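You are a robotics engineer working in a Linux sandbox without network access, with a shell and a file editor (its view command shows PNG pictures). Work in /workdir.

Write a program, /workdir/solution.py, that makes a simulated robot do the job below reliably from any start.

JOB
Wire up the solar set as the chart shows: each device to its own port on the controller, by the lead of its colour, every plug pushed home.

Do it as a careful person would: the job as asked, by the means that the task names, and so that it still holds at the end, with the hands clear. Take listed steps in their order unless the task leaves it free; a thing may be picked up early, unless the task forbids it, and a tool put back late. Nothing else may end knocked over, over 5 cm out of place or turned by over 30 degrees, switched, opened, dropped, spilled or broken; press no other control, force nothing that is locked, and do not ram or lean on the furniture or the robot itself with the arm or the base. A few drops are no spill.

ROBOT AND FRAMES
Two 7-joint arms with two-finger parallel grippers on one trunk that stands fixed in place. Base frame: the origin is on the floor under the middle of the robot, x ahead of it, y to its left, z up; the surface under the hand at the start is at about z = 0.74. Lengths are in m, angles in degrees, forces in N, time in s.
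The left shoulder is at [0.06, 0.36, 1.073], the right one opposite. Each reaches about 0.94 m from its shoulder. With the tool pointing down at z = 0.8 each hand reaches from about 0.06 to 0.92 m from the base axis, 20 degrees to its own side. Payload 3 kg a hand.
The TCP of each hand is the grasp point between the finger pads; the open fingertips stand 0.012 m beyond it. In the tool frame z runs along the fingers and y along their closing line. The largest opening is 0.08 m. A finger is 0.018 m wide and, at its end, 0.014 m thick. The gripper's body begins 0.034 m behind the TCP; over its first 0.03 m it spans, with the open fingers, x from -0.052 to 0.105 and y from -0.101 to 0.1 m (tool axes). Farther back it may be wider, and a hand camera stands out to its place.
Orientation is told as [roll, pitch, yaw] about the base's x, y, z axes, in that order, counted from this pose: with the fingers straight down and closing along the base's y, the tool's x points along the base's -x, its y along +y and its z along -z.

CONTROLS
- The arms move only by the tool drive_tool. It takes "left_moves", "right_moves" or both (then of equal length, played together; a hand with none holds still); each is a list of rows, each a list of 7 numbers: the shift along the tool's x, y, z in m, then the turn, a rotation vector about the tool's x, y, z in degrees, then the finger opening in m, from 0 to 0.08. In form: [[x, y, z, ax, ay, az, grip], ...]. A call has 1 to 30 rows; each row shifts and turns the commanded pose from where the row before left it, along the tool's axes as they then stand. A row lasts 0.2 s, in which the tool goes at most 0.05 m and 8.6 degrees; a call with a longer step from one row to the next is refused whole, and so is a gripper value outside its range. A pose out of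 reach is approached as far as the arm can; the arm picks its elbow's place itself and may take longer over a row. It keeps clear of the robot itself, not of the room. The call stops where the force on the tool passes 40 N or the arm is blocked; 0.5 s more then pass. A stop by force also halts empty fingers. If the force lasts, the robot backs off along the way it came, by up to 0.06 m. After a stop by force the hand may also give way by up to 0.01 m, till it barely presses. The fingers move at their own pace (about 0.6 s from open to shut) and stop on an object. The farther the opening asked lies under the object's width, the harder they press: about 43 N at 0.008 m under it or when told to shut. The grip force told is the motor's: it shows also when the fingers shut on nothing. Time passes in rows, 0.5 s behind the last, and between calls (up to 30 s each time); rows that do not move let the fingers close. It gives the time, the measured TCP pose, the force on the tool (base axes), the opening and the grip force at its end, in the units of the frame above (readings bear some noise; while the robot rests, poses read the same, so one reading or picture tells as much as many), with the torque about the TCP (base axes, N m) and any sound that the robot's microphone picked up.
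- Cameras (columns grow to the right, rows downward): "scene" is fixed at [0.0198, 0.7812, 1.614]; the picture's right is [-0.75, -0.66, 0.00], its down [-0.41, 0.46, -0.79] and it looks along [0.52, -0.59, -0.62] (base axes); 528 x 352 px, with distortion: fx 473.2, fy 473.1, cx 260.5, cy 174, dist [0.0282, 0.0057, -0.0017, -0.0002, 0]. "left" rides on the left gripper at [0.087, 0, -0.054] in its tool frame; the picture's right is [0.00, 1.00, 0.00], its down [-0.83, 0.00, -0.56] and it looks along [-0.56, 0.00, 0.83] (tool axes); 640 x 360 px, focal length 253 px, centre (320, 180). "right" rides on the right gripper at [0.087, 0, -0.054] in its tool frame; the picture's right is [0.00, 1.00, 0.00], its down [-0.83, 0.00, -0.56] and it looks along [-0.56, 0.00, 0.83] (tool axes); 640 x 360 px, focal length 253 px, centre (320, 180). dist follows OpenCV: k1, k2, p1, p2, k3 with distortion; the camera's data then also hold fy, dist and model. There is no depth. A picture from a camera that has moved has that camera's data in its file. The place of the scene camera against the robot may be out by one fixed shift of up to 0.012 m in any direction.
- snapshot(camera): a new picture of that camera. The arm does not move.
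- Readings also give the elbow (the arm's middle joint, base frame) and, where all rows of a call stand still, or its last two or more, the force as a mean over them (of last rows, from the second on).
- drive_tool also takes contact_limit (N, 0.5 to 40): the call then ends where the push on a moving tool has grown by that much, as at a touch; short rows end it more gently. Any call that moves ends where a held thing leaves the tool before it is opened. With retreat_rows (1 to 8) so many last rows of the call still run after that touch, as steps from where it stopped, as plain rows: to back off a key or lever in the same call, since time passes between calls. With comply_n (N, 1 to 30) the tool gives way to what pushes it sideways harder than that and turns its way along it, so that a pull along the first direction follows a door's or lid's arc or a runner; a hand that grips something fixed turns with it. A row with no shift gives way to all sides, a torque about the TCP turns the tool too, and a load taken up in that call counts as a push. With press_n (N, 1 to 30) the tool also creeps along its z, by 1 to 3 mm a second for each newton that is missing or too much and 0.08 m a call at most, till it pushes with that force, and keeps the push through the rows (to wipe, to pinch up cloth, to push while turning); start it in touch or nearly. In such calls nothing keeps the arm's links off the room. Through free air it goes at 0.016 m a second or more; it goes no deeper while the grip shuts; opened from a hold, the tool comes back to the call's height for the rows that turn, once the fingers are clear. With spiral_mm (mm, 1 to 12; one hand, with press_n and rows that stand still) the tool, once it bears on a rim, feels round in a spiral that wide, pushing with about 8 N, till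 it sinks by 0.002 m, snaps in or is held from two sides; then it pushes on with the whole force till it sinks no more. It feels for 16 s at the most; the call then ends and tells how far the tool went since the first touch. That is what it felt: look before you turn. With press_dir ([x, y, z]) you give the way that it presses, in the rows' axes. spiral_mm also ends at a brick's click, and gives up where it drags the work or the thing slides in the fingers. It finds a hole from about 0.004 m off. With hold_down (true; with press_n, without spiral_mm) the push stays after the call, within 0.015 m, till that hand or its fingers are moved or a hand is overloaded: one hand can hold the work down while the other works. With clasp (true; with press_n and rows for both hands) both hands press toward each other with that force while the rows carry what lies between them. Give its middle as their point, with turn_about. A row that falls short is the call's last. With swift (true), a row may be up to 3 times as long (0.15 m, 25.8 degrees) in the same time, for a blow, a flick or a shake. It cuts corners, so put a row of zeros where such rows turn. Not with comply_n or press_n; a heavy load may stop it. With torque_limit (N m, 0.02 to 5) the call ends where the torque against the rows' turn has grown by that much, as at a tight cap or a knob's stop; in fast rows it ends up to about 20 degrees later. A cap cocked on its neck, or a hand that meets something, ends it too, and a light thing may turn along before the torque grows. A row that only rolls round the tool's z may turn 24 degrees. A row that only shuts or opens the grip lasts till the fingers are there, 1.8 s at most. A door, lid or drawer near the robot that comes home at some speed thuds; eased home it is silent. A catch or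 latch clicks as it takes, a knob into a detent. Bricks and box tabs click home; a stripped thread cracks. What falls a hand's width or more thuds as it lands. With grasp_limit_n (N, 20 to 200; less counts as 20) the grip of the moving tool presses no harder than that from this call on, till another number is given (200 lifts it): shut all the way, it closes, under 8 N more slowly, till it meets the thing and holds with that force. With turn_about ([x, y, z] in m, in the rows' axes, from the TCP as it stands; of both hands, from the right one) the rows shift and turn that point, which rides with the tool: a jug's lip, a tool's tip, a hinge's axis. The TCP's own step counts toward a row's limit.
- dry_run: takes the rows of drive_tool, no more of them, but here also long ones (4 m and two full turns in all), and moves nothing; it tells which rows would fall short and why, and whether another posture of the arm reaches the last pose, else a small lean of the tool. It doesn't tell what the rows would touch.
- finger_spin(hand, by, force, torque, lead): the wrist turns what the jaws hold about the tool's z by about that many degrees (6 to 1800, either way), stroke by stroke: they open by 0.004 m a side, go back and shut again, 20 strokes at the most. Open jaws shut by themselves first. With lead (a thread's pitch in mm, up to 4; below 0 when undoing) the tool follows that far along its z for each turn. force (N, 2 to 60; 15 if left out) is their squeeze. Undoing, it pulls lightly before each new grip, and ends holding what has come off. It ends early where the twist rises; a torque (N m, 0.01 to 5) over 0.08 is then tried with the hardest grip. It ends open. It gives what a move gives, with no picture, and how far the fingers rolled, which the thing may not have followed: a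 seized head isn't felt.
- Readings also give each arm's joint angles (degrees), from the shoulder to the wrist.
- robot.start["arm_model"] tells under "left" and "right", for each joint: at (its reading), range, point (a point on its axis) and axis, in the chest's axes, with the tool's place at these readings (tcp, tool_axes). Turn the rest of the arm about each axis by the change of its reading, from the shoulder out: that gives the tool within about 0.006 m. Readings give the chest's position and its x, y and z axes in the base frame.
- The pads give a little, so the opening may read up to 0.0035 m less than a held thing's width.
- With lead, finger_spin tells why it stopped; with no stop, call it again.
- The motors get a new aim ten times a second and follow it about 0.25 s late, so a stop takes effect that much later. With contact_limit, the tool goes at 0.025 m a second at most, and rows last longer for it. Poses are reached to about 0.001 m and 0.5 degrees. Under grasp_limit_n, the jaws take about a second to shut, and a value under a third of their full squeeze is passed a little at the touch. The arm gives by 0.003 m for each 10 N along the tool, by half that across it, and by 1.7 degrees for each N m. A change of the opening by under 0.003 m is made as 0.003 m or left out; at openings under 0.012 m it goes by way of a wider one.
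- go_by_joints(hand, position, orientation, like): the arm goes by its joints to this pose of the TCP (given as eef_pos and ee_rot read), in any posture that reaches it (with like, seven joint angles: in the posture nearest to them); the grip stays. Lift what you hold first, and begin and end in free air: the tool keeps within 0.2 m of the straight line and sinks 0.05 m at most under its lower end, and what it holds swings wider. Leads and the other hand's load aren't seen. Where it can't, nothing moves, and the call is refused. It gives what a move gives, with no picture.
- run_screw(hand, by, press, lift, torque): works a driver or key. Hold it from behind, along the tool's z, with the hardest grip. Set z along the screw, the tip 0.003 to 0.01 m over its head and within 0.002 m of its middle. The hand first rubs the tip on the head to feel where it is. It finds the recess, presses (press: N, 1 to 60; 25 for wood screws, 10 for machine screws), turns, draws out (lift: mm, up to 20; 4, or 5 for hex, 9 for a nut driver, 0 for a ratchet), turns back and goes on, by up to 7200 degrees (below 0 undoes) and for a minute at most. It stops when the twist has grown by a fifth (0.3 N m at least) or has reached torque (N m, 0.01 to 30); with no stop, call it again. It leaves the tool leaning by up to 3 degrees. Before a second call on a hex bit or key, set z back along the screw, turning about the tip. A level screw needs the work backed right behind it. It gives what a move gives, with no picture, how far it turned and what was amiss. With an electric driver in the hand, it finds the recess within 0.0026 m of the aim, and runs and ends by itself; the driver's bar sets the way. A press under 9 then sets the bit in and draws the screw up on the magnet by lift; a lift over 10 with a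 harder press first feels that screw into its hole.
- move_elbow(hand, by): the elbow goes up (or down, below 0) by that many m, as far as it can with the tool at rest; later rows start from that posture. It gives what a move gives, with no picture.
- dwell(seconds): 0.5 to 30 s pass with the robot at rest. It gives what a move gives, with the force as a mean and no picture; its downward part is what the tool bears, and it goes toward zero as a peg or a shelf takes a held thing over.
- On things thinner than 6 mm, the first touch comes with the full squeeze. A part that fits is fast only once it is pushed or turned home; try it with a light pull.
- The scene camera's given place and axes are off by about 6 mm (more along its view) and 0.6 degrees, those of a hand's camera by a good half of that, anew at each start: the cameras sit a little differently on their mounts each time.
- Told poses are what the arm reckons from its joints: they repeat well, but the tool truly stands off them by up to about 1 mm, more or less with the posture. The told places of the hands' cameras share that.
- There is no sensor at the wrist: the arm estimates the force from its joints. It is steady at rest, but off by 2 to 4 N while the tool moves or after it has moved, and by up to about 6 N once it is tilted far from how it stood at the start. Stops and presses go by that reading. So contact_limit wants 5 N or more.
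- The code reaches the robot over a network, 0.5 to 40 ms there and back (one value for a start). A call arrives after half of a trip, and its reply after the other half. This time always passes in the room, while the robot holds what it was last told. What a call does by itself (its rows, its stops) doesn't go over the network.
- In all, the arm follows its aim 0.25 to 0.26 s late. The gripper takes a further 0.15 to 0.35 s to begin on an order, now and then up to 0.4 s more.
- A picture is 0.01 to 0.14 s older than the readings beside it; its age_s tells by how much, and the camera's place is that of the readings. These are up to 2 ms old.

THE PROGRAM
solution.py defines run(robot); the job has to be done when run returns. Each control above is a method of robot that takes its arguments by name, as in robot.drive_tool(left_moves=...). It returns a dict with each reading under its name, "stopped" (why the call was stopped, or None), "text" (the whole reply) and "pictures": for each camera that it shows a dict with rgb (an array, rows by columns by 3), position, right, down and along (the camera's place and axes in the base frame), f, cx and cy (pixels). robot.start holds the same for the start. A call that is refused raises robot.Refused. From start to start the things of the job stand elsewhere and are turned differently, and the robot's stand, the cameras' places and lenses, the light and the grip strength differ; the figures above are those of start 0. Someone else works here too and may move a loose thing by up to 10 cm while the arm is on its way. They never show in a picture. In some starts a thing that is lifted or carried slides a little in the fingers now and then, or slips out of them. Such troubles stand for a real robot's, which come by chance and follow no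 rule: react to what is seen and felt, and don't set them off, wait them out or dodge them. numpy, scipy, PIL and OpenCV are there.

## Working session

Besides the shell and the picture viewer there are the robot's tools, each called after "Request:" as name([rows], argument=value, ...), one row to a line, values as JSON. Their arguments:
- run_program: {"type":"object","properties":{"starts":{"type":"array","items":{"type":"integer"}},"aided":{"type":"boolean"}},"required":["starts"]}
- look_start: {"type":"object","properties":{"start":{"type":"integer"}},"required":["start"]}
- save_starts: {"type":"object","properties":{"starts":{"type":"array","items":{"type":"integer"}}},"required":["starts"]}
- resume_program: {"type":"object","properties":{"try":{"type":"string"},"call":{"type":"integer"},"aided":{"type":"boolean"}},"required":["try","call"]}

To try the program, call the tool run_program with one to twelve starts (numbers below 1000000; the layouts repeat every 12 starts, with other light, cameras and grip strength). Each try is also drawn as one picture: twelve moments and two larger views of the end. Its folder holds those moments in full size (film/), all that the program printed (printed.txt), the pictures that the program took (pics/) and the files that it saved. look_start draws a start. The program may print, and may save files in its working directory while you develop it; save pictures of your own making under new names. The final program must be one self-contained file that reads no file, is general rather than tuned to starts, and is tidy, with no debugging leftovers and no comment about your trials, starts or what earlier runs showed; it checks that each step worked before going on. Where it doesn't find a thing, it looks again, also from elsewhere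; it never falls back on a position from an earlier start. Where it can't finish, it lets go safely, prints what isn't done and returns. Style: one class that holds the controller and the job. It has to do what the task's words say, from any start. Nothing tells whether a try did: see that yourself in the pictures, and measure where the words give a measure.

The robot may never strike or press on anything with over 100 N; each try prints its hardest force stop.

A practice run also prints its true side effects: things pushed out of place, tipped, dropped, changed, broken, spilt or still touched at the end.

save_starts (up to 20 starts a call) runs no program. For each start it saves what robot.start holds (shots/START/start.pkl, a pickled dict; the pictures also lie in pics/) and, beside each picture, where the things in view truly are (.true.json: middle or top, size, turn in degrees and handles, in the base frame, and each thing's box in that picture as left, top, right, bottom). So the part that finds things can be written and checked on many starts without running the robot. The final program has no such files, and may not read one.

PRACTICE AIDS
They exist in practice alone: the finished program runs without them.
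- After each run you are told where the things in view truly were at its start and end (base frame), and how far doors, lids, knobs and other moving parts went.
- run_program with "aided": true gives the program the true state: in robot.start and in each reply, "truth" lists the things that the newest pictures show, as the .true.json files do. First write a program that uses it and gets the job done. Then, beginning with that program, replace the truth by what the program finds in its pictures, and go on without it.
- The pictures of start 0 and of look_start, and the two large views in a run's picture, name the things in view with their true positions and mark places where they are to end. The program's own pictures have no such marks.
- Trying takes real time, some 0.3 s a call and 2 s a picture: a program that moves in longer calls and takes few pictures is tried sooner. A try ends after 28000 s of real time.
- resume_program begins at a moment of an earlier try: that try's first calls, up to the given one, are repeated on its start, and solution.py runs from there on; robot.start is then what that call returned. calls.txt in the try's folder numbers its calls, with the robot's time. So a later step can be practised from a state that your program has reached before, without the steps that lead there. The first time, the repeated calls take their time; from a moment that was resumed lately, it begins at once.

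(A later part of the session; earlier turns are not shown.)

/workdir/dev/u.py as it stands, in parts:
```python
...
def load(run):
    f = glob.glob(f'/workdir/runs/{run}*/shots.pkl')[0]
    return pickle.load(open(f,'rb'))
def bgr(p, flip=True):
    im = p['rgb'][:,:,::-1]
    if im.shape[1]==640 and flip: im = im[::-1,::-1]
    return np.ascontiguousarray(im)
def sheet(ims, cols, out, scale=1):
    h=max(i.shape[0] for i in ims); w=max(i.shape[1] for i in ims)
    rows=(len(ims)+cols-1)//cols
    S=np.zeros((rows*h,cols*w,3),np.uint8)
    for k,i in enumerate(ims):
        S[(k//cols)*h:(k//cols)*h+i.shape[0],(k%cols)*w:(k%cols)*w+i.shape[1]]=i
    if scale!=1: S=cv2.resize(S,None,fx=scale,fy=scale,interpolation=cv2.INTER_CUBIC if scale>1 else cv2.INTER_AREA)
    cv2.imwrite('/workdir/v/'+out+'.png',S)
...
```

View /workdir/v/a.png

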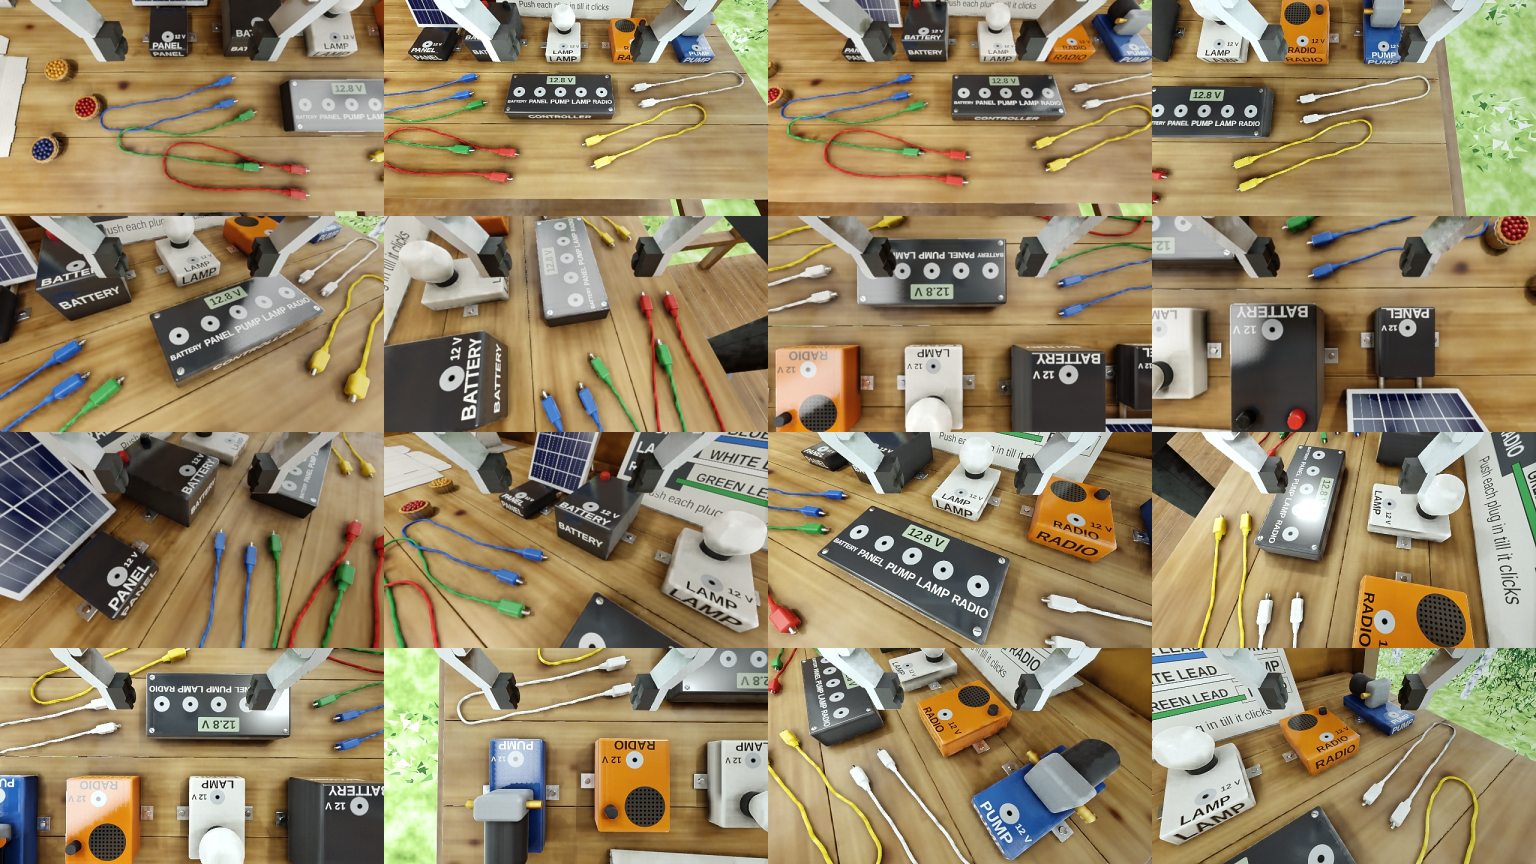

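Request:
run_program(starts=[12,13,14,18,22,23], aided=true)

```text
start 12: the program ran to its end; ended at 53 s after 34 calls; force stops 0; side effects: none; picture: runs/007_start12/film.png
truly, at the start (base frame, m): red lead middle [0.611, 0.204, 0.743]; red plug middle [0.546, 0.066, 0.747], turned 66.0 degrees; red plug middle [0.59, 0.066, 0.747], turned 57.0 degrees; yellow lead middle [0.609, -0.307, 0.743]; yellow plug middle [0.566, -0.17, 0.747], turned 115.0 degrees; yellow plug middle [0.607, -0.155, 0.747], turned 100.0 degrees; blue lead middle [0.758, 0.263, 0.743]; blue plug middle [0.709, 0.131, 0.747], turned 53.0 degrees; blue plug middle [0.749, 0.111, 0.747], turned 70.0 degrees; white lead middle [0.736, -0.378, 0.743]; white plug middle [0.645, -0.259, 0.747], turned 116.0 degrees; white plug middle [0.684, -0.238, 0.747], turned 122.0 degrees; green lead middle [0.567, 0.284, 0.743]; green plug middle [0.553, 0.136, 0.747], turned 98.0 degrees; green plug middle [0.597, 0.138, 0.747], turned 120.0 degrees; lingonberry tartlet middle [0.675, 0.48, 0.752], turned -43.0 degrees
truly, at the end (base frame, m): red lead middle [0.611, 0.204, 0.743]; red plug middle [0.546, 0.066, 0.747], turned 66.0 degrees; red plug middle [0.59, 0.066, 0.747], turned 57.0 degrees; yellow lead middle [0.609, -0.307, 0.743]; yellow plug middle [0.566, -0.17, 0.747], turned 115.0 degrees; yellow plug middle [0.607, -0.155, 0.747], turned 100.0 degrees; blue lead middle [0.758, 0.263, 0.743]; blue plug middle [0.709, 0.131, 0.747], turned 53.0 degrees; blue plug middle [0.749, 0.111, 0.747], turned 70.0 degrees; white lead middle [0.736, -0.378, 0.743]; white plug middle [0.645, -0.259, 0.747], turned 116.0 degrees; white plug middle [0.684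, -0.238, 0.747], turned 122.0 degrees; green lead middle [0.567, 0.284, 0.743]; green plug middle [0.553, 0.136, 0.747], turned 98.0 degrees; green plug middle [0.597, 0.138, 0.747], turned 120.0 degrees
short left ([0.38, 0.42, 1.12], 0, 0) 0.0033301651610692525 None
short right (array([ 0.6998, -0.0818,  0.8882]), 25, 0) 0.002968250592468459 None

start 13: the program ran to its end; ended at 54 s after 34 calls; force stops 0; side effects: none; picture: runs/007_start13/film.png
truly, at the start (base frame, m): red lead middle [0.681, 0.286, 0.743]; red plug middle [0.623, 0.147, 0.747], turned 91.0 degrees; red plug middle [0.665, 0.136, 0.747], turned 76.0 degrees; yellow lead middle [0.584, -0.29, 0.744]; yellow plug middle [0.541, -0.148, 0.747], turned 99.0 degrees; yellow plug middle [0.585, -0.142, 0.747], turned 114.0 degrees; blue lead middle [0.748, 0.261, 0.743]; blue plug middle [0.717, 0.114, 0.747], turned 73.0 degrees; blue plug middle [0.761, 0.111, 0.747], turned 62.0 degrees; white lead middle [0.574, -0.392, 0.743]; white plug middle [0.556, -0.243, 0.747], turned 86.0 degrees; white plug middle [0.6, -0.244, 0.747], turned 93.0 degrees; green lead middle [0.559, 0.198, 0.743]; green plug middle [0.524, 0.052, 0.747], turned 83.0 degrees; green plug middle [0.568, 0.048, 0.747], turned 88.0 degrees; lingonberry tartlet middle [0.675, 0.43, 0.752], turned -43.0 degrees
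truly, at the end (base frame, m): red lead middle [0.681, 0.286, 0.743]; red plug middle [0.623, 0.147, 0.747], turned 91.0 degrees; red plug middle [0.665, 0.136, 0.747], turned 76.0 degrees; yellow lead middle [0.584, -0.29, 0.744]; yellow plug middle [0.541, -0.148, 0.747], turned 99.0 degrees; yellow plug middle [0.585, -0.142, 0.747], turned 114.0 degrees; blue lead middle [0.748, 0.261, 0.743]; blue plug middle [0.717, 0.114, 0.747], turned 73.0 degrees; blue plug middle [0.761, 0.111, 0.747], turned 62.0 degrees; white lead middle [0.574, -0.392, 0.743]; white plug middle [0.556, -0.243, 0.747], turned 86.0 degrees; white plug middle [0.6, -0.244, 0.747], turned 93.0 degrees; green lead middle [0.559, 0.198, 0.743]; green plug middle [0.524, 0.052, 0.747], turned 83.0 degrees; green plug middle [0.568, 0.048, 0.747], turned 88.0 degrees; bilberry tartlet middle [0.595, 0.5, 0.752], turned -90.0 degrees
short right ([0.38, -0.42, 1.12], 0, 0) 0.002147091055358416 None
short left ([0.38, 0.42, 1.12], 0, 0) 0.0020928449536456112 None
short right ([0.38, -0.42, 1.12], 0, 0) 0.002092844953645667 None

start 14: the program ran to its end; ended at 54 s after 34 calls; force stops 0; side effects: none; picture: runs/007_start14/film.png
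truly, at the start (base frame, m): red lead middle [0.578, 0.066, 0.743]; red plug middle [0.486, -0.054, 0.747], turned -174.0 degrees; red plug middle [0.525, -0.075, 0.747], turned 62.0 degrees; yellow lead middle [0.545, -0.421, 0.743]; yellow plug middle [0.466, -0.294, 0.747], turned 114.0 degrees; yellow plug middle [0.506, -0.277, 0.747], turned 101.0 degrees; blue lead middle [0.648, 0.183, 0.744]; blue plug middle [0.637, 0.035, 0.747], turned -86.0 degrees; blue plug middle [0.681, 0.036, 0.747], turned 99.0 degrees; white lead middle [0.683, -0.488, 0.743]; white plug middle [0.598, -0.365, 0.747], turned 114.0 degrees; white plug middle [0.637, -0.345, 0.747], turned 119.0 degrees; green lead middle [0.564, 0.185, 0.743]; green plug middle [0.516, 0.045, 0.747], turned -114.0 degrees; green plug middle [0.562, 0.034, 0.747], turned -96.0 degrees; lingonberry tartlet middle [0.625, 0.38, 0.752], turned -43.0 degrees
truly, at the end (base frame, m): red lead middle [0.578, 0.066, 0.743]; red plug middle [0.486, -0.054, 0.747], turned -174.0 degrees; red plug middle [0.525, -0.075, 0.747], turned 62.0 degrees; yellow lead middle [0.545, -0.421, 0.743]; yellow plug middle [0.466, -0.294, 0.747], turned 114.0 degrees; yellow plug middle [0.506, -0.277, 0.747], turned 101.0 degrees; blue lead middle [0.648, 0.183, 0.744]; blue plug middle [0.637, 0.035, 0.747], turned -86.0 degrees; blue plug middle [0.681, 0.036, 0.747], turned 99.0 degrees; white lead middle [0.683, -0.488, 0.743]; white plug middle [0.598, -0.365, 0.747], turned 114.0 degrees; white plug middle [0.637, -0.345, 0.747], turned 119.0 degrees; green lead middle [0.564, 0.185, 0.743]; green plug middle [0.516, 0.045, 0.747], turned -114.0 degrees; green plug middle [0.562, 0.034, 0.747], turned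 -96.0 degrees; bilberry tartlet middle [0.545, 0.45, 0.752], turned -90.0 degrees

start 18: the program ran to its end; ended at 53 s after 34 calls; force stops 0; side effects: none; picture: runs/007_start18/film.png
truly, at the start (base frame, m): red lead middle [0.428, 0.055, 0.737]; red plug middle [0.496, -0.078, 0.747], turned -107.0 degrees; red plug middle [0.532, -0.052, 0.747], turned -148.0 degrees; yellow lead middle [0.552, -0.359, 0.743]; yellow plug middle [0.472, -0.24, 0.747], turned 133.0 degrees; yellow plug middle [0.507, -0.213, 0.747], turned 118.0 degrees; blue lead middle [0.679, 0.234, 0.743]; blue plug middle [0.642, 0.089, 0.747], turned 71.0 degrees; blue plug middle [0.686, 0.084, 0.747], turned 60.0 degrees; white lead middle [0.632, -0.501, 0.743]; white plug middle [0.606, -0.353, 0.747], turned 91.0 degrees; white plug middle [0.65, -0.352, 0.747], turned 92.0 degrees; green lead middle [0.453, 0.18, 0.742]; green plug middle [0.506, 0.04, 0.747], turned -166.0 degrees; green plug middle [0.544, 0.062, 0.747], turned -164.0 degrees; lingonberry tartlet middle [0.625, 0.38, 0.752], turned -43.0 degrees
truly, at the end (base frame, m): red lead middle [0.428, 0.055, 0.737]; red plug middle [0.496, -0.078, 0.747], turned -107.0 degrees; red plug middle [0.532, -0.052, 0.747], turned -148.0 degrees; yellow lead middle [0.552, -0.359, 0.743]; yellow plug middle [0.472, -0.24, 0.747], turned 133.0 degrees; yellow plug middle [0.507, -0.213, 0.747], turned 118.0 degrees; blue lead middle [0.679, 0.234, 0.743]; blue plug middle [0.642, 0.089, 0.747], turned 71.0 degrees; blue plug middle [0.686, 0.084, 0.747], turned 60.0 degrees; white lead middle [0.632, -0.501, 0.743]; white plug middle [0.606, -0.353, 0.747], turned 91.0 degrees;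 white plug middle [0.65, -0.352, 0.747], turned 92.0 degrees; green lead middle [0.453, 0.18, 0.742]; green plug middle [0.506, 0.04, 0.747], turned -166.0 degrees; green plug middle [0.544, 0.062, 0.747], turned -164.0 degrees; bilberry tartlet middle [0.545, 0.45, 0.752], turned -90.0 degrees
truly, parts that move: pie box left front ear turns from 90 (shut) to 0 (open) degrees: -0 at the start, -0 to -0 on the way, -0 at the end
short left ([0.38, 0.42, 1.12], 0, 0) 0.0025258661880628516 None
short right (array([ 0.6428, -0.1848,  0.8882]), 25, 0) 0.0020727686310386506 None

start 22: the program ran to its end; ended at 54 s after 34 calls; force stops 0; side effects: none; picture: runs/007_start22/film.png
truly, at the start (base frame, m): red lead middle [0.607, 0.189, 0.744]; red plug middle [0.636, 0.051, 0.748], turned -69.0 degrees; red plug middle [0.676, 0.048, 0.747], turned 112.0 degrees; yellow lead middle [0.546, -0.481, 0.743]; yellow plug middle [0.569, -0.333, 0.747], turned 73.0 degrees; yellow plug middle [0.611, -0.346, 0.747], turned 41.0 degrees; blue lead middle [0.731, 0.188, 0.743]; blue plug middle [0.712, 0.039, 0.747], turned 78.0 degrees; blue plug middle [0.755, 0.04, 0.747], turned 66.0 degrees; white lead middle [0.638, -0.349, 0.743]; white plug middle [0.551, -0.224, 0.747], turned 120.0 degrees; white plug middle [0.594, -0.217, 0.747], turned 83.0 degrees; green lead middle [0.624, 0.155, 0.744]; green plug middle [0.541, 0.021, 0.747], turned -5.0 degrees; green plug middle [0.59, 0.018, 0.747], turned -9.0 degrees; lingonberry tartlet middle [0.675, 0.38, 0.752], turned -43.0 degrees
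truly, at the end (base frame, m): red lead middle [0.607, 0.189, 0.744]; red plug middle [0.636, 0.051, 0.748], turned -69.0 degrees; red plug middle [0.676, 0.048, 0.747], turned 112.0 degrees; yellow lead middle [0.546, -0.481, 0.743]; yellow plug middle [0.569, -0.333, 0.747], turned 73.0 degrees; yellow plug middle [0.611, -0.346, 0.747], turned 41.0 degrees; blue lead middle [0.731, 0.188, 0.743]; blue plug middle [0.712, 0.039, 0.747], turned 78.0 degrees; blue plug middle [0.755, 0.04, 0.747], turned 66.0 degrees; white lead middle [0.638, -0.349, 0.743]; white plug middle [0.551, -0.224, 0.747], turned 120.0 degrees; white plug middle [0.594, -0.217, 0.747], turned 83.0 degrees; green lead middle [0.624, 0.155, 0.744]; green plug middle [0.541, 0.021, 0.747], turned -5.0 degrees; green plug middle [0.59, 0.018, 0.747], turned -9.0 degrees; bilberry tartlet middle [0.595, 0.45, 0.752], turned -90.0 degrees

start 23: the program ran to its end; ended at 55 s after 34 calls; force stops 0; side effects: none; picture: runs/007_start23/film.png
truly, at the start (base frame, m): red lead middle [0.581, 0.282, 0.743]; red plug middle [0.626, 0.139, 0.747], turned 132.0 degrees; red plug middle [0.666, 0.158, 0.747], turned 116.0 degrees; yellow lead middle [0.469, -0.266, 0.735]; yellow plug middle [0.533, -0.132, 0.747], turned -64.0 degrees; yellow plug middle [0.57, -0.156, 0.747], turned -40.0 degrees; blue lead middle [0.733, 0.279, 0.743]; blue plug middle [0.71, 0.131, 0.747], turned 77.0 degrees; blue plug middle [0.754, 0.131, 0.747], turned 65.0 degrees; white lead middle [0.647, -0.364, 0.743]; white plug middle [0.647, -0.214, 0.747], turned 79.0 degrees; white plug middle [0.691, -0.221, 0.747], turned 84.0 degrees; green lead middle [0.48, 0.19, 0.74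]; green plug middle [0.514, 0.044, 0.747], turned -135.0 degrees; green plug middle [0.555, 0.061, 0.747], turned -162.0 degrees; lingonberry tartlet middle [0.675, 0.48, 0.752], turned -43.0 degrees
truly, at the end (base frame, m): red lead middle [0.581, 0.282, 0.743]; red plug middle [0.626, 0.139, 0.747], turned 132.0 degrees; red plug middle [0.666, 0.158, 0.747], turned 116.0 degrees; yellow lead middle [0.469, -0.266, 0.735]; yellow plug middle [0.533, -0.132, 0.747], turned -64.0 degrees; yellow plug middle [0.57, -0.156, 0.747], turned -40.0 degrees; blue lead middle [0.733, 0.279, 0.743]; blue plug middle [0.71, 0.131, 0.747], turned 77.0 degrees; blue plug middle [0.754, 0.131, 0.747], turned 65.0 degrees; white lead middle [0.647, -0.364, 0.743]; white plug middle [0.647, -0.214, 0.747], turned 79.0 degrees; white plug middle [0.691, -0.221, 0.747], turned 84.0 degrees; green lead middle [0.48, 0.19, 0.74]; green plug middle [0.514, 0.044, 0.747], turned -135.0 degrees; green plug middle [0.555, 0.061, 0.747], turned -162.0 degrees; bilberry tartlet middle [0.595, 0.55, 0.752], turned -90.0 degrees
short left ([0.38, 0.42, 1.12], 0, 0) 0.00264196896272453 None
```

```bash
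ls /workdir/runs
```

```text
002_start0
003_start0
004_start0
006_start20
007_start12
007_start13
007_start14
007_start18
007_start22
007_start23
```

```bash
cd /workdir; ls; ls dev runs; cat dev/base.py; cat dev/e5.py; cat dev/r1.py; cat dev/u.py
```

```text
dev
pics
runs
shots
solution.py
start0
v
dev:
base.py
e1.py
e2.py
e3.py
e4.py
e5.py
kin.py
r1.py
u.py

runs:
002_start0
003_start0
004_start0
006_start20
007_start12
007_start13
007_start14
007_start18
007_start22
007_start23
import numpy as np, cv2, pickle, time
from scipy.spatial.transform import Rotation as Rot
np.set_printoptions(precision=4, suppress=True, linewidth=200)
R0 = np.diag([-1.0, 1.0, -1.0])
def rot_of(rpy): return Rot.from_euler('xyz', rpy, degrees=True).as_matrix() @ R0
def rpy_of(R): return Rot.from_matrix(R @ R0.T).as_euler('xyz', degrees=True)
def RR(yaw, tilt=0.0):
    "tilt>0: fingers lean away from the camera side (camera low)"
    return Rot.from_euler('ZY', [yaw, -tilt], degrees=True).as_matrix() @ R0
class B:
    def __init__(s, robot):
        s.r = robot; s.last = robot.start; s.n = 0
        s.grip = {h: float(robot.start[h + '_opening']) for h in ('left', 'right')}
        s.shots = []
    def pose(s, h):
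        return np.array(s.last[h + '_eef_pos']), rot_of(s.last[h + '_ee_rot'])
    def rows(s, h, p, R, grip, step=0.04, turn=8.0):
        p0, Ra = s.pose(h)
        rv = Rot.from_matrix(Ra.T @ R).as_rotvec()
        n = int(max(1, np.ceil(np.linalg.norm(p - p0) / step), np.ceil(np.degrees(np.linalg.norm(rv)) / turn)))
        out = []
        for i in range(n):
            Ri = Ra @ Rot.from_rotvec(rv * i / n).as_matrix()
            out.append([*map(float, Ri.T @ (p - p0) / n), *map(float, np.degrees(rv) / n), grip])
        return out
    def drive(s, h, rows, **kw):
        for i in range(0, len(rows), 30):
            s.last = s.r.drive_tool(**{h + '_moves': rows[i:i + 30]}, **kw)
            if s.last['stopped']: print('STOP', s.last['stopped']); break
        return s.last
    def move(s, h, p, R=None, grip=None, step=0.04, turn=8.0, **kw):
        p = np.array(p, float)
        if R is None: R = s.pose(h)[1]
        if grip is not None: s.grip[h] = grip
        s.drive(h, s.rows(h, p, R, s.grip[h], step, turn), **kw)
        q, Q = s.pose(h)
        print(f"t={s.last['t']:.1f} move", h, p, 'err mm', ((q - p) * 1000).round(1), 'deg', np.degrees(Rot.from_matrix(Q @ R.T).as_rotvec()).round(1), 'F', s.last[h + '_wrist_force'], 'q', s.last[h + '_joint angles'], s.last.get('sound', ''))
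        return s.last
    def snap(s, cam, tag=''):
        r = s.r.snapshot(camera=cam)
        pic = dict(r['pictures'][cam]); pic['tag'] = tag; pic['cam'] = cam
        pic['read'] = {k: v for k, v in s.last.items() if k not in ('pictures', 'text', 'arm_model')}
        pic['truth'] = r.get('truth')
        s.shots.append(pic)
        return pic
    def save(s):
        pickle.dump(s.shots, open('shots.pkl', 'wb'))
def look_R(cam, target, yaw_hint=None):
    "tool pose whose camera sits at cam and looks at target, picture upside down as by default"
    a = np.asarray(target, float) - cam; a /= np.linalg.norm(a)
    yaw = np.degrees(np.arctan2(a[1], a[0])); el = np.degrees(np.arccos(-a[2]))
    R = RR(yaw, el - 34.3)
    return np.asarray(cam) - R @ [0.087, 0, -0.054], R
def brief(r, h):
    print('   ', {k: v for k, v in r.items() if k not in ('text', 'pictures', 'truth') and not k.startswith('chest') and not k.startswith('right' if h == 'left' else 'left') and 'joint' not in k and 'elbow' not in k})
def plugs(r, col):
    return [(t['centre'], t.get('yaw'), t.get('tilt')) for t in r['truth'] if t['name'] == col + ' plug']
CAM=np.array([0.087,0,-0.054])
def within_reach(h,p,R):
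    sh=np.array([0.06,0.36 if h=='left' else -0.36,1.073]);p=np.array(p,float)
    for _ in range(4):
        d=sh-(p-0.207*R[:,2]);al=d@R[:,2]
        far=np.hypot(al,np.linalg.norm(d-al*R[:,2])-0.088)-0.67
        if far<=0:break
        p[:2]+=far*d[:2]/np.linalg.norm(d[:2])
    return p
def run(robot):
    b = B(robot)
    ang={'left':(0,0),'right':(0,0)}
    def rows_to(h,p,yaw,tilt):
        p0,Ra=b.pose(h);y0,t0=ang[h];p=np.array(p,float)
        n=int(max(1,np.ceil(np.linalg.norm(p-p0)/0.045),np.ceil(np.hypot(yaw-y0,tilt-t0)/8.0)));rows=[];pa=p0
        for i in range(1,n+1):
            Rb=RR(y0+(yaw-y0)*i/n,t0+(tilt-t0)*i/n);pb=within_reach(h,p0+(p-p0)*i/n,Rb)
            rv=Rot.from_matrix(Ra.T@Rb).as_rotvec();m=int(max(1,np.ceil(np.linalg.norm(pb-pa)/0.049),np.ceil(np.degrees(np.linalg.norm(rv))/8.5)))
            for k in range(m):
                rows.append([*map(float,(Ra@Rot.from_rotvec(rv*k/m).as_matrix()).T@(pb-pa)/m),*map(float,np.degrees(rv)/m),0.08])
            pa,Ra=pb,Rb
        ang[h]=(yaw,tilt)
        return rows,pa
    def go(**goals):
        rr={h:rows_to(h,*g) for h,g in goals.items()};n=max(len(r[0]) for r in rr.values())+3
        full={h:r[0]+[[0]*6+[0.08]]*(n-len(r[0])) for h,r in rr.items()}
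        for i in range(0,n,30): b.last=robot.drive_tool(**{h+'_moves':r[i:i+30] for h,r in full.items()})
        for h in rr:
            e=np.linalg.norm(b.pose(h)[0]-rr[h][1])
            if e>0.002: print('short',h,goals[h],e,b.last['stopped'])
    def top(p,z,x0=0.45,y0=-0.6,nx=520,ny=1100,res=0.001):
        X=np.stack(np.broadcast_arrays((x0+res*np.arange(nx))[:,None],(y0+res*np.arange(ny))[None],z),-1)
        c=(X-p['position'])@np.array([p['right'],p['down'],p['along']]).T
        uv=(c[...,:2]/c[...,2:]*p['f']+[p['cx'],p['cy']]).astype(np.float32)
        return cv2.remap(p['rgb'].astype(np.float32),uv[...,0],uv[...,1],cv2.INTER_LINEAR)
    sc=ringscore(top(robot.start['pictures']['right'],0.777));sc=cv2.dilate(sc,np.ones((3,3)))
    tot=sum(np.roll(sc,44*k,1) for k in range(-2,3));a,c=np.unravel_index(tot.argmax(),tot.shape)
    C=np.array([0.45+a/1000,-0.6+c/1000,0])
    park={'left':([0.38,0.42,1.12],0,0),'right':([0.38,-0.42,1.12],0,0)}
    def cam(dx,dy,z,yaw,tilt): return (C+[dx,dy,z]-RR(yaw,tilt)@CAM,yaw,tilt)
    go(left=cam(-0.04,0.30,1.06,0,-24),right=cam(-0.17,-0.03,1.05,0,-8));b.snap('left','S1');b.snap('right','S2')
    go(left=cam(-0.17,0.10,1.05,0,-8),right=cam(-0.04,-0.26,1.06,0,-24));b.snap('left','S2');b.snap('right','S1')
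    go(right=park['right'])
    for h,s in (('left',1),('right',-1)):
        for tag,dx,dy,yaw,tilt,dist in [('K1',0.05,0.04,-25,0,0.20),('K2',0.08,0.08,-100,-10,0.22),('K3',0.08,0.04,-180,-34,0.23),('K4',0.14,0.26,-180,-34,0.21),('K5',0.13,0.25,-60,-5,0.21),('K6',0.10,0.18,35,10,0.23)]:
            R=RR(yaw*s,tilt);eye=C+[dx,dy*s,0.777]-dist*R@[-0.563,0,0.826]
            go(**{h:(eye-R@CAM,yaw*s,tilt)});b.snap(h,tag)
        go(**{h:park[h]})
    b.snap('scene')
    b.save()
from u import *
RES=0.001
def top(p,z,x0=0.45,y0=-0.6,nx=520,ny=1100,res=RES):
    X=np.stack(np.broadcast_arrays((x0+res*np.arange(nx))[:,None],(y0+res*np.arange(ny))[None],z),-1)
    uv=proj(p,X).astype(np.float32)
    ok=(uv[...,0]>1)&(uv[...,0]<638)&(uv[...,1]>1)&(uv[...,1]<358)
    return cv2.remap(p['rgb'].astype(np.float32),uv[...,0],uv[...,1],cv2.INTER_LINEAR,borderMode=cv2.BORDER_REPLICATE),ok
def ringscore(im):
    g=cv2.GaussianBlur(im.min(2),(0,0),0.8)
    G=cv2.Sobel(g,-1,1,0)/8+1j*cv2.Sobel(g,-1,0,1)/8
    O=G*G/(np.abs(G)**2+1.5**2)
    k=np.arange(-15,16);Z=k[None]+1j*k[:,None];r=np.abs(Z)
    W=np.exp(-0.5*((r-12)/0.8)**2);K=W/W.sum()*np.exp(2j*np.angle(Z))
    edge=cv2.filter2D(O.real.astype(np.float32),-1,K.real)+cv2.filter2D(O.imag.astype(np.float32),-1,K.imag)
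    W=np.exp(-0.5*((r-3.5)/0.8)**2);K=W/W.sum()*np.exp(1j*np.angle(Z))
    N=G/np.sqrt(np.abs(G)**2+1.5**2)
    hole=cv2.filter2D(N.real.astype(np.float32),-1,K.real)+cv2.filter2D(N.imag.astype(np.float32),-1,K.imag)
    return np.sqrt(np.clip(edge,0,1)*np.clip(hole,0,1))
if __name__=='__main__':
  for i in range(12):
    s=pickle.load(open(f'/workdir/shots/{i}/start.pkl','rb'))
    for c in ('left','right'):
        im,ok=top(s['pictures'][c],0.777);sc=ringscore(im)*ok
        d=cv2.dilate(sc,np.ones((15,15)));pk=np.argwhere((sc==d)&(sc>0.45))
        print(i,c,' '.join(f'({0.45+a*RES:.3f},{-0.6+b*RES:.3f}:{sc[a,b]:.2f})' for a,b in sorted(map(tuple,pk),key=lambda t:(t[0]>270,-t[1]))))
import pickle, cv2, numpy as np, glob, sys
def load(run):
    f = glob.glob(f'/workdir/runs/{run}*/shots.pkl')[0]
    return pickle.load(open(f,'rb'))
def bgr(p, flip=True):
    im = p['rgb'][:,:,::-1]
    if im.shape[1]==640 and flip: im = im[::-1,::-1]
    return np.ascontiguousarray(im)
def sheet(ims, cols, out, scale=1):
    h=max(i.shape[0] for i in ims); w=max(i.shape[1] for i in ims)
    rows=(len(ims)+cols-1)//cols
    S=np.zeros((rows*h,cols*w,3),np.uint8)
    for k,i in enumerate(ims):
        S[(k//cols)*h:(k//cols)*h+i.shape[0],(k%cols)*w:(k%cols)*w+i.shape[1]]=i
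    if scale!=1: S=cv2.resize(S,None,fx=scale,fy=scale,interpolation=cv2.INTER_CUBIC if scale>1 else cv2.INTER_AREA)
    cv2.imwrite('/workdir/v/'+out+'.png',S)
from scipy.spatial.transform import Rotation as Rot
np.set_printoptions(precision=4, suppress=True, linewidth=200)
R0 = np.diag([-1.0, 1.0, -1.0])
def rot_of(rpy): return Rot.from_euler('xyz', rpy, degrees=True).as_matrix() @ R0
def axes(p): return np.array([p['right'],p['down'],p['along']])
def proj(p,X):
    c=(np.asarray(X)-p['position'])@axes(p).T
    return np.stack([p['cx']+p['f']*c[...,0]/c[...,2],p['cy']+p['f']*c[...,1]/c[...,2]],-1)
def ray(p,uv):
    d=np.array([(uv[0]-p['cx'])/p['f'],(uv[1]-p['cy'])/p['f'],1])@axes(p); return d/np.linalg.norm(d)
def plane(p,o,a,b,na,nb,res):
    "ortho image: columns along a, rows along b, centred on o"
    U,V=np.meshgrid((np.arange(na)-na/2)*res,(np.arange(nb)-nb/2)*res)
    X=np.asarray(o)+U[...,None]*np.asarray(a)+V[...,None]*np.asarray(b)
    uv=proj(p,X).astype(np.float32)
    return cv2.remap(np.ascontiguousarray(p['rgb'][:,:,::-1]),uv[...,0],uv[...,1],cv2.INTER_CUBIC)
def tri(obs):
    A=np.zeros((3,3));b=np.zeros(3)
    for p,uv in obs:
        d=ray(p,uv);M=np.eye(3)-np.outer(d,d);A+=M;b+=M@p['position']
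    X=np.linalg.solve(A,b)
    return X,[float(np.linalg.norm(proj(p,X)-uv).round(1)) for p,uv in obs]
def grid(im,res,step=0.01):
    h,w=im.shape[:2];o=im.copy();n=step/res
    for k in range(-40,41):
        c=(0,0,255) if k==0 else ((0,255,255) if k%5==0 else (255,255,0))
        cv2.line(o,(int(w/2+k*n),0),(int(w/2+k*n),h),c);cv2.line(o,(0,int(h/2+k*n)),(w,int(h/2+k*n)),c)
    return cv2.addWeighted(im,0.7,o,0.3,0)
```

```bash
cd /workdir; cat dev/e2.py; cat dev/kin.py; cat shots/0/pics/*scene*.true.json | head -c 6000
```

```text
def run(robot):
    b = B(robot); h='left'
    print(type(robot.start['truth']), str(robot.start['truth'])[:300])
    c = np.array([0.546, 0.066, 0.747]); ang = -90.0
    pdir = np.array([np.cos(np.radians(ang)), np.sin(np.radians(ang)), 0])
    R = RR(ang + 180, -45)
    g = c - 0.004 * pdir + [0, 0, 0.0095]
    b.move('right', *look_R(np.array([0.50, -0.22, 0.90]), [0.62, 0.06, 0.78]))
    b.move(h, g + [0, 0, 0.08], R, grip=0.032); b.snap(h)
    b.move(h, g + [0, 0, 0.012], R); b.snap(h)
    r=b.move(h, g - [0, 0, 0.004], R, contact_limit=6, step=0.002); brief(r,h)
    r=b.move(h, g, R); brief(r,h); b.snap('right')
    r=b.move(h, g, R, grip=0.0); brief(r,h); b.snap(h)
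    r=b.move(h, g + [0, 0, 0.10], R); brief(r,h); b.snap(h); b.snap('right')
    S = np.array([0.6775, 0.0594, 0.7754])
    Ri = RR(-10, 45)
    tip = R.T @ (c + 0.024 * pdir - g); print('tip', tip)
    b.move(h, S + [-0.03, 0, 0.08] - Ri @ tip, Ri); b.snap(h); b.snap('right')
    b.move(h, S + [0, 0, 0.006] - Ri @ tip, Ri); b.snap(h); b.snap('right')
    d = Ri.T @ [0, 0, -1]
    r = b.drive(h, [[0, 0, 0, 0, 0, 0, 0.0]] * 5, press_n=25, spiral_mm=5, press_dir=list(map(float, d))); print(r['text']); brief(r,h)
    p, Q = b.pose(h); print('tip now', p + Q @ tip - S)
    b.snap(h); b.snap('right')
    r = b.move(h, p, Q, grip=0.032); brief(r,h)
    b.move(h, p + Q @ [0, 0, -0.05], Q); b.snap(h)
    b.move(h, [0.5, 0.25, 1.0], RR(0)); b.snap(h); q=b.snap('right'); b.snap('scene')
    print(q['truth'])
    b.save()
from u import *
S0=pickle.load(open('/workdir/shots/0/start.pkl','rb'))
def RR(yaw, tilt=0.0): return Rot.from_euler('ZY', [yaw, -tilt], degrees=True).as_matrix() @ R0
def fk(h,q):
    m=S0['arm_model'][h]; q=np.atleast_2d(q); N=len(q)
    R=np.tile(np.eye(3),(N,1,1)); t=np.tile(np.array(S0['chest position']),(N,1)); P=[];A=[]
    for i in range(7):
        p=np.array(m['point'][i]);a=np.array(m['axis'][i])
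        P.append(R@p+t);A.append(R@a)
        Ri=Rot.from_rotvec(np.radians(q[:,i]-m['at'][i])[:,None]*a).as_matrix()
        t=t+np.einsum('nij,nj->ni',R,p-Ri@p);R=R@Ri
    return R@np.array(m['tcp'])+t,R@np.array(m['tool_axes']).T,np.stack(P,1),np.stack(A,1)
def ik(h,p,R,q,it=60,gain=0.3):
    rng=np.array(S0['arm_model'][h]['range']);q=np.array(np.atleast_2d(q),float)
    for k in range(it):
        x,Q,P,A=fk(h,q)
        e=np.hstack([p-x,0.3*Rot.from_matrix(R@Q.transpose(0,2,1)).as_rotvec()])
        J=np.concatenate([np.cross(A,x[:,None]-P),0.3*A],2).transpose(0,2,1)
        Ji=J.transpose(0,2,1)@np.linalg.inv(J@J.transpose(0,2,1)+1e-4*np.eye(6))
        z=np.clip(rng[:,0]+25-q,0,None)-np.clip(q-rng[:,1]+25,0,None)
        z=np.radians(z)*gain*(k<it-8)
        dq=np.einsum('nij,nj->ni',Ji,e-np.einsum('nij,nj->ni',J,z))+z
        q=np.clip(q+np.clip(np.degrees(dq),-12,12),rng[:,0],rng[:,1])
    return q,np.linalg.norm(e,axis=1),np.minimum(q-rng[:,0],rng[:,1]-q).min(1)
if __name__=='__main__':
    print(fk('left',[55.9,52.0,-27.6,118.0,8.3,-27.3,27.6])[0])
    for C in [(0.675,-0.03),(0.615,-0.115)]:
      for name,h,d,z in [('p0','left',(0,0.087),0.777),('p2','left',(0,0),0.777),('p4','left',(0,-0.087),0.777),('panel','left',(0.148,0.353),0.767),('batt','left',(0.148,0.18),0.807),('lamp','left',(0.148,0),0.767),('radio','left',(0.148,-0.18),0.78),('p1','right',(0,0.0435),0.777),('p3','right',(0,-0.0435),0.777),('lamp','right',(0.148,0),0.767),('radio','right',(0.148,-0.18),0.78),('pump','right',(0.148,-0.35),0.767)]:
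        out=[]
        for yaw in range(-90,91,15):
            R=RR(yaw,45);p=np.array([C[0]+d[0],C[1]+d[1],z])-R@[0.004,0,0.0205]
            q0=np.array([[15,20,0,120,0,20,15+(yaw if h=='left' else -yaw)]],float)
            q,e,m=ik(h,p,R,q0,gain=0.0)
            out.append(f'{yaw}:'+('--' if e[0]>0.002 else f'{m[0]:.0f}'))
        print(C,name,h,' '.join(out))
{"time_s": 0.0, "things": [{"name": "red lead", "centre": [0.611, 0.204, 0.743], "corners": [[0.654, 0.302, 0.742], [0.625, 0.316, 0.742], [0.547, 0.09, 0.747], [0.591, 0.09, 0.747]], "top_z": 0.747, "box": [200, 228, 291, 274]}, {"name": "red plug", "centre": [0.546, 0.066, 0.747], "size": [0.014, 0.014, 0.052], "yaw": 66.0, "tilt": 90, "foot_top_z": [0.74, 0.754], "box": [291, 225, 304, 237]}, {"name": "red plug", "centre": [0.59, 0.066, 0.747], "size": [0.014, 0.014, 0.052], "yaw": 57.0, "tilt": 90, "foot_top_z": [0.74, 0.754], "box": [278, 218, 291, 229]}, {"name": "yellow lead", "centre": [0.609, -0.307, 0.743], "corners": [[0.631, -0.413, 0.742], [0.615, -0.177, 0.747], [0.574, -0.192, 0.747], [0.599, -0.413, 0.742]], "top_z": 0.747, "box": [330, 142, 377, 180]}, {"name": "yellow plug", "centre": [0.566, -0.17, 0.747], "size": [0.014, 0.014, 0.052], "yaw": 115.0, "tilt": 90, "foot_top_z": [0.74, 0.754], "box": [339, 179, 346, 191]}, {"name": "yellow plug", "centre": [0.607, -0.155, 0.747], "size": [0.014, 0.014, 0.052], "yaw": 100.0, "tilt": 90, "foot_top_z": [0.74, 0.754], "box": [324, 176, 331, 187]}, {"name": "blue lead", "centre": [0.758, 0.263, 0.743], "corners": [[0.781, 0.374, 0.742], [0.751, 0.375, 0.742], [0.72, 0.152, 0.747], [0.759, 0.132, 0.747]], "top_z": 0.747, "box": [145, 207, 226, 261]}, {"name": "blue plug", "centre": [0.709, 0.131, 0.747], "size": [0.014, 0.014, 0.052], "yaw": 53.0, "tilt":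 90, "foot_top_z": [0.74, 0.754], "box": [225, 211, 244, 220]}, {"name": "blue plug", "centre": [0.749, 0.111, 0.747], "size": [0.014, 0.014, 0.052], "yaw": 70.0, "tilt": 90, "foot_top_z": [0.74, 0.754], "box": [221, 201, 239, 209]}, {"name": "white lead", "centre": [0.736, -0.378, 0.743], "corners": [[0.803, -0.468, 0.742], [0.695, -0.258, 0.747], [0.657, -0.28, 0.747], [0.774, -0.483, 0.742]], "top_z": 0.747, "box": [324, 118, 345, 154]}, {"name": "white plug", "centre": [0.645, -0.259, 0.747], "size": [0.014, 0.014, 0.052], "yaw": 116.0, "tilt": 90, "foot_top_z": [0.74, 0.754], "box": [335, 158, 340, 166]}, {"name": "white plug", "centre": [0.684, -0.238, 0.747], "size": [0.014, 0.014, 0.052], "yaw": 122.0, "tilt": 90, "foot_top_z": [0.74, 0.754], "box": [320, 154, 326, 164]}, {"name": "green lead", "centre": [0.567, 0.284, 0.743], "corners": [[0.596, 0.161, 0.747], [0.579, 0.39, 0.742], [0.544, 0.389, 0.742], [0.552, 0.159, 0.747]], "top_z": 0.747, "box": [195, 242, 273, 312]}, {"name": "green plug", "centre": [0.553, 0.136, 0.747], "size": [0.014, 0.014, 0.052], "yaw": 98.0, "tilt": 90, "foot_top_z": [0.74, 0.754], "box": [271, 238, 285, 251]}, {"name": "green plug", "centre": [0.597, 0.138, 0.747], "size": [0.014, 0.014, 0.052], "yaw": 120.0, "tilt": 90, "foot_top_z": [0.74, 0.754], "box": [258, 231, 271, 243]}]}
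```

View /workdir/start0/pics/000_scene.png

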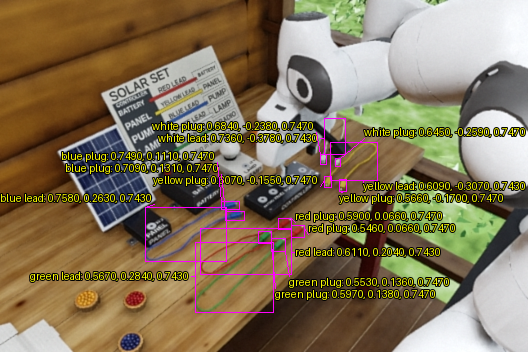

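```bash
cd /workdir/dev; python3 -c "
from u import *
S=load('007_start12')
print([(p['cam'],p['tag']) for p in S])
sheet([bgr(p) for p in S[:4]],2,'a',1.4)
sheet([bgr(p) for p in S[4:16]],3,'b',1)
"
```

```text
[('left', 'S1'), ('right', 'S2'), ('left', 'S2'), ('right', 'S1'), ('left', 'K1'), ('left', 'K2'), ('left', 'K3'), ('left', 'K4'), ('left', 'K5'), ('left', 'K6'), ('right', 'K1'), ('right', 'K2'), ('right', 'K3'), ('right', 'K4'), ('right', 'K5'), ('right', 'K6'), ('scene', '')]
```

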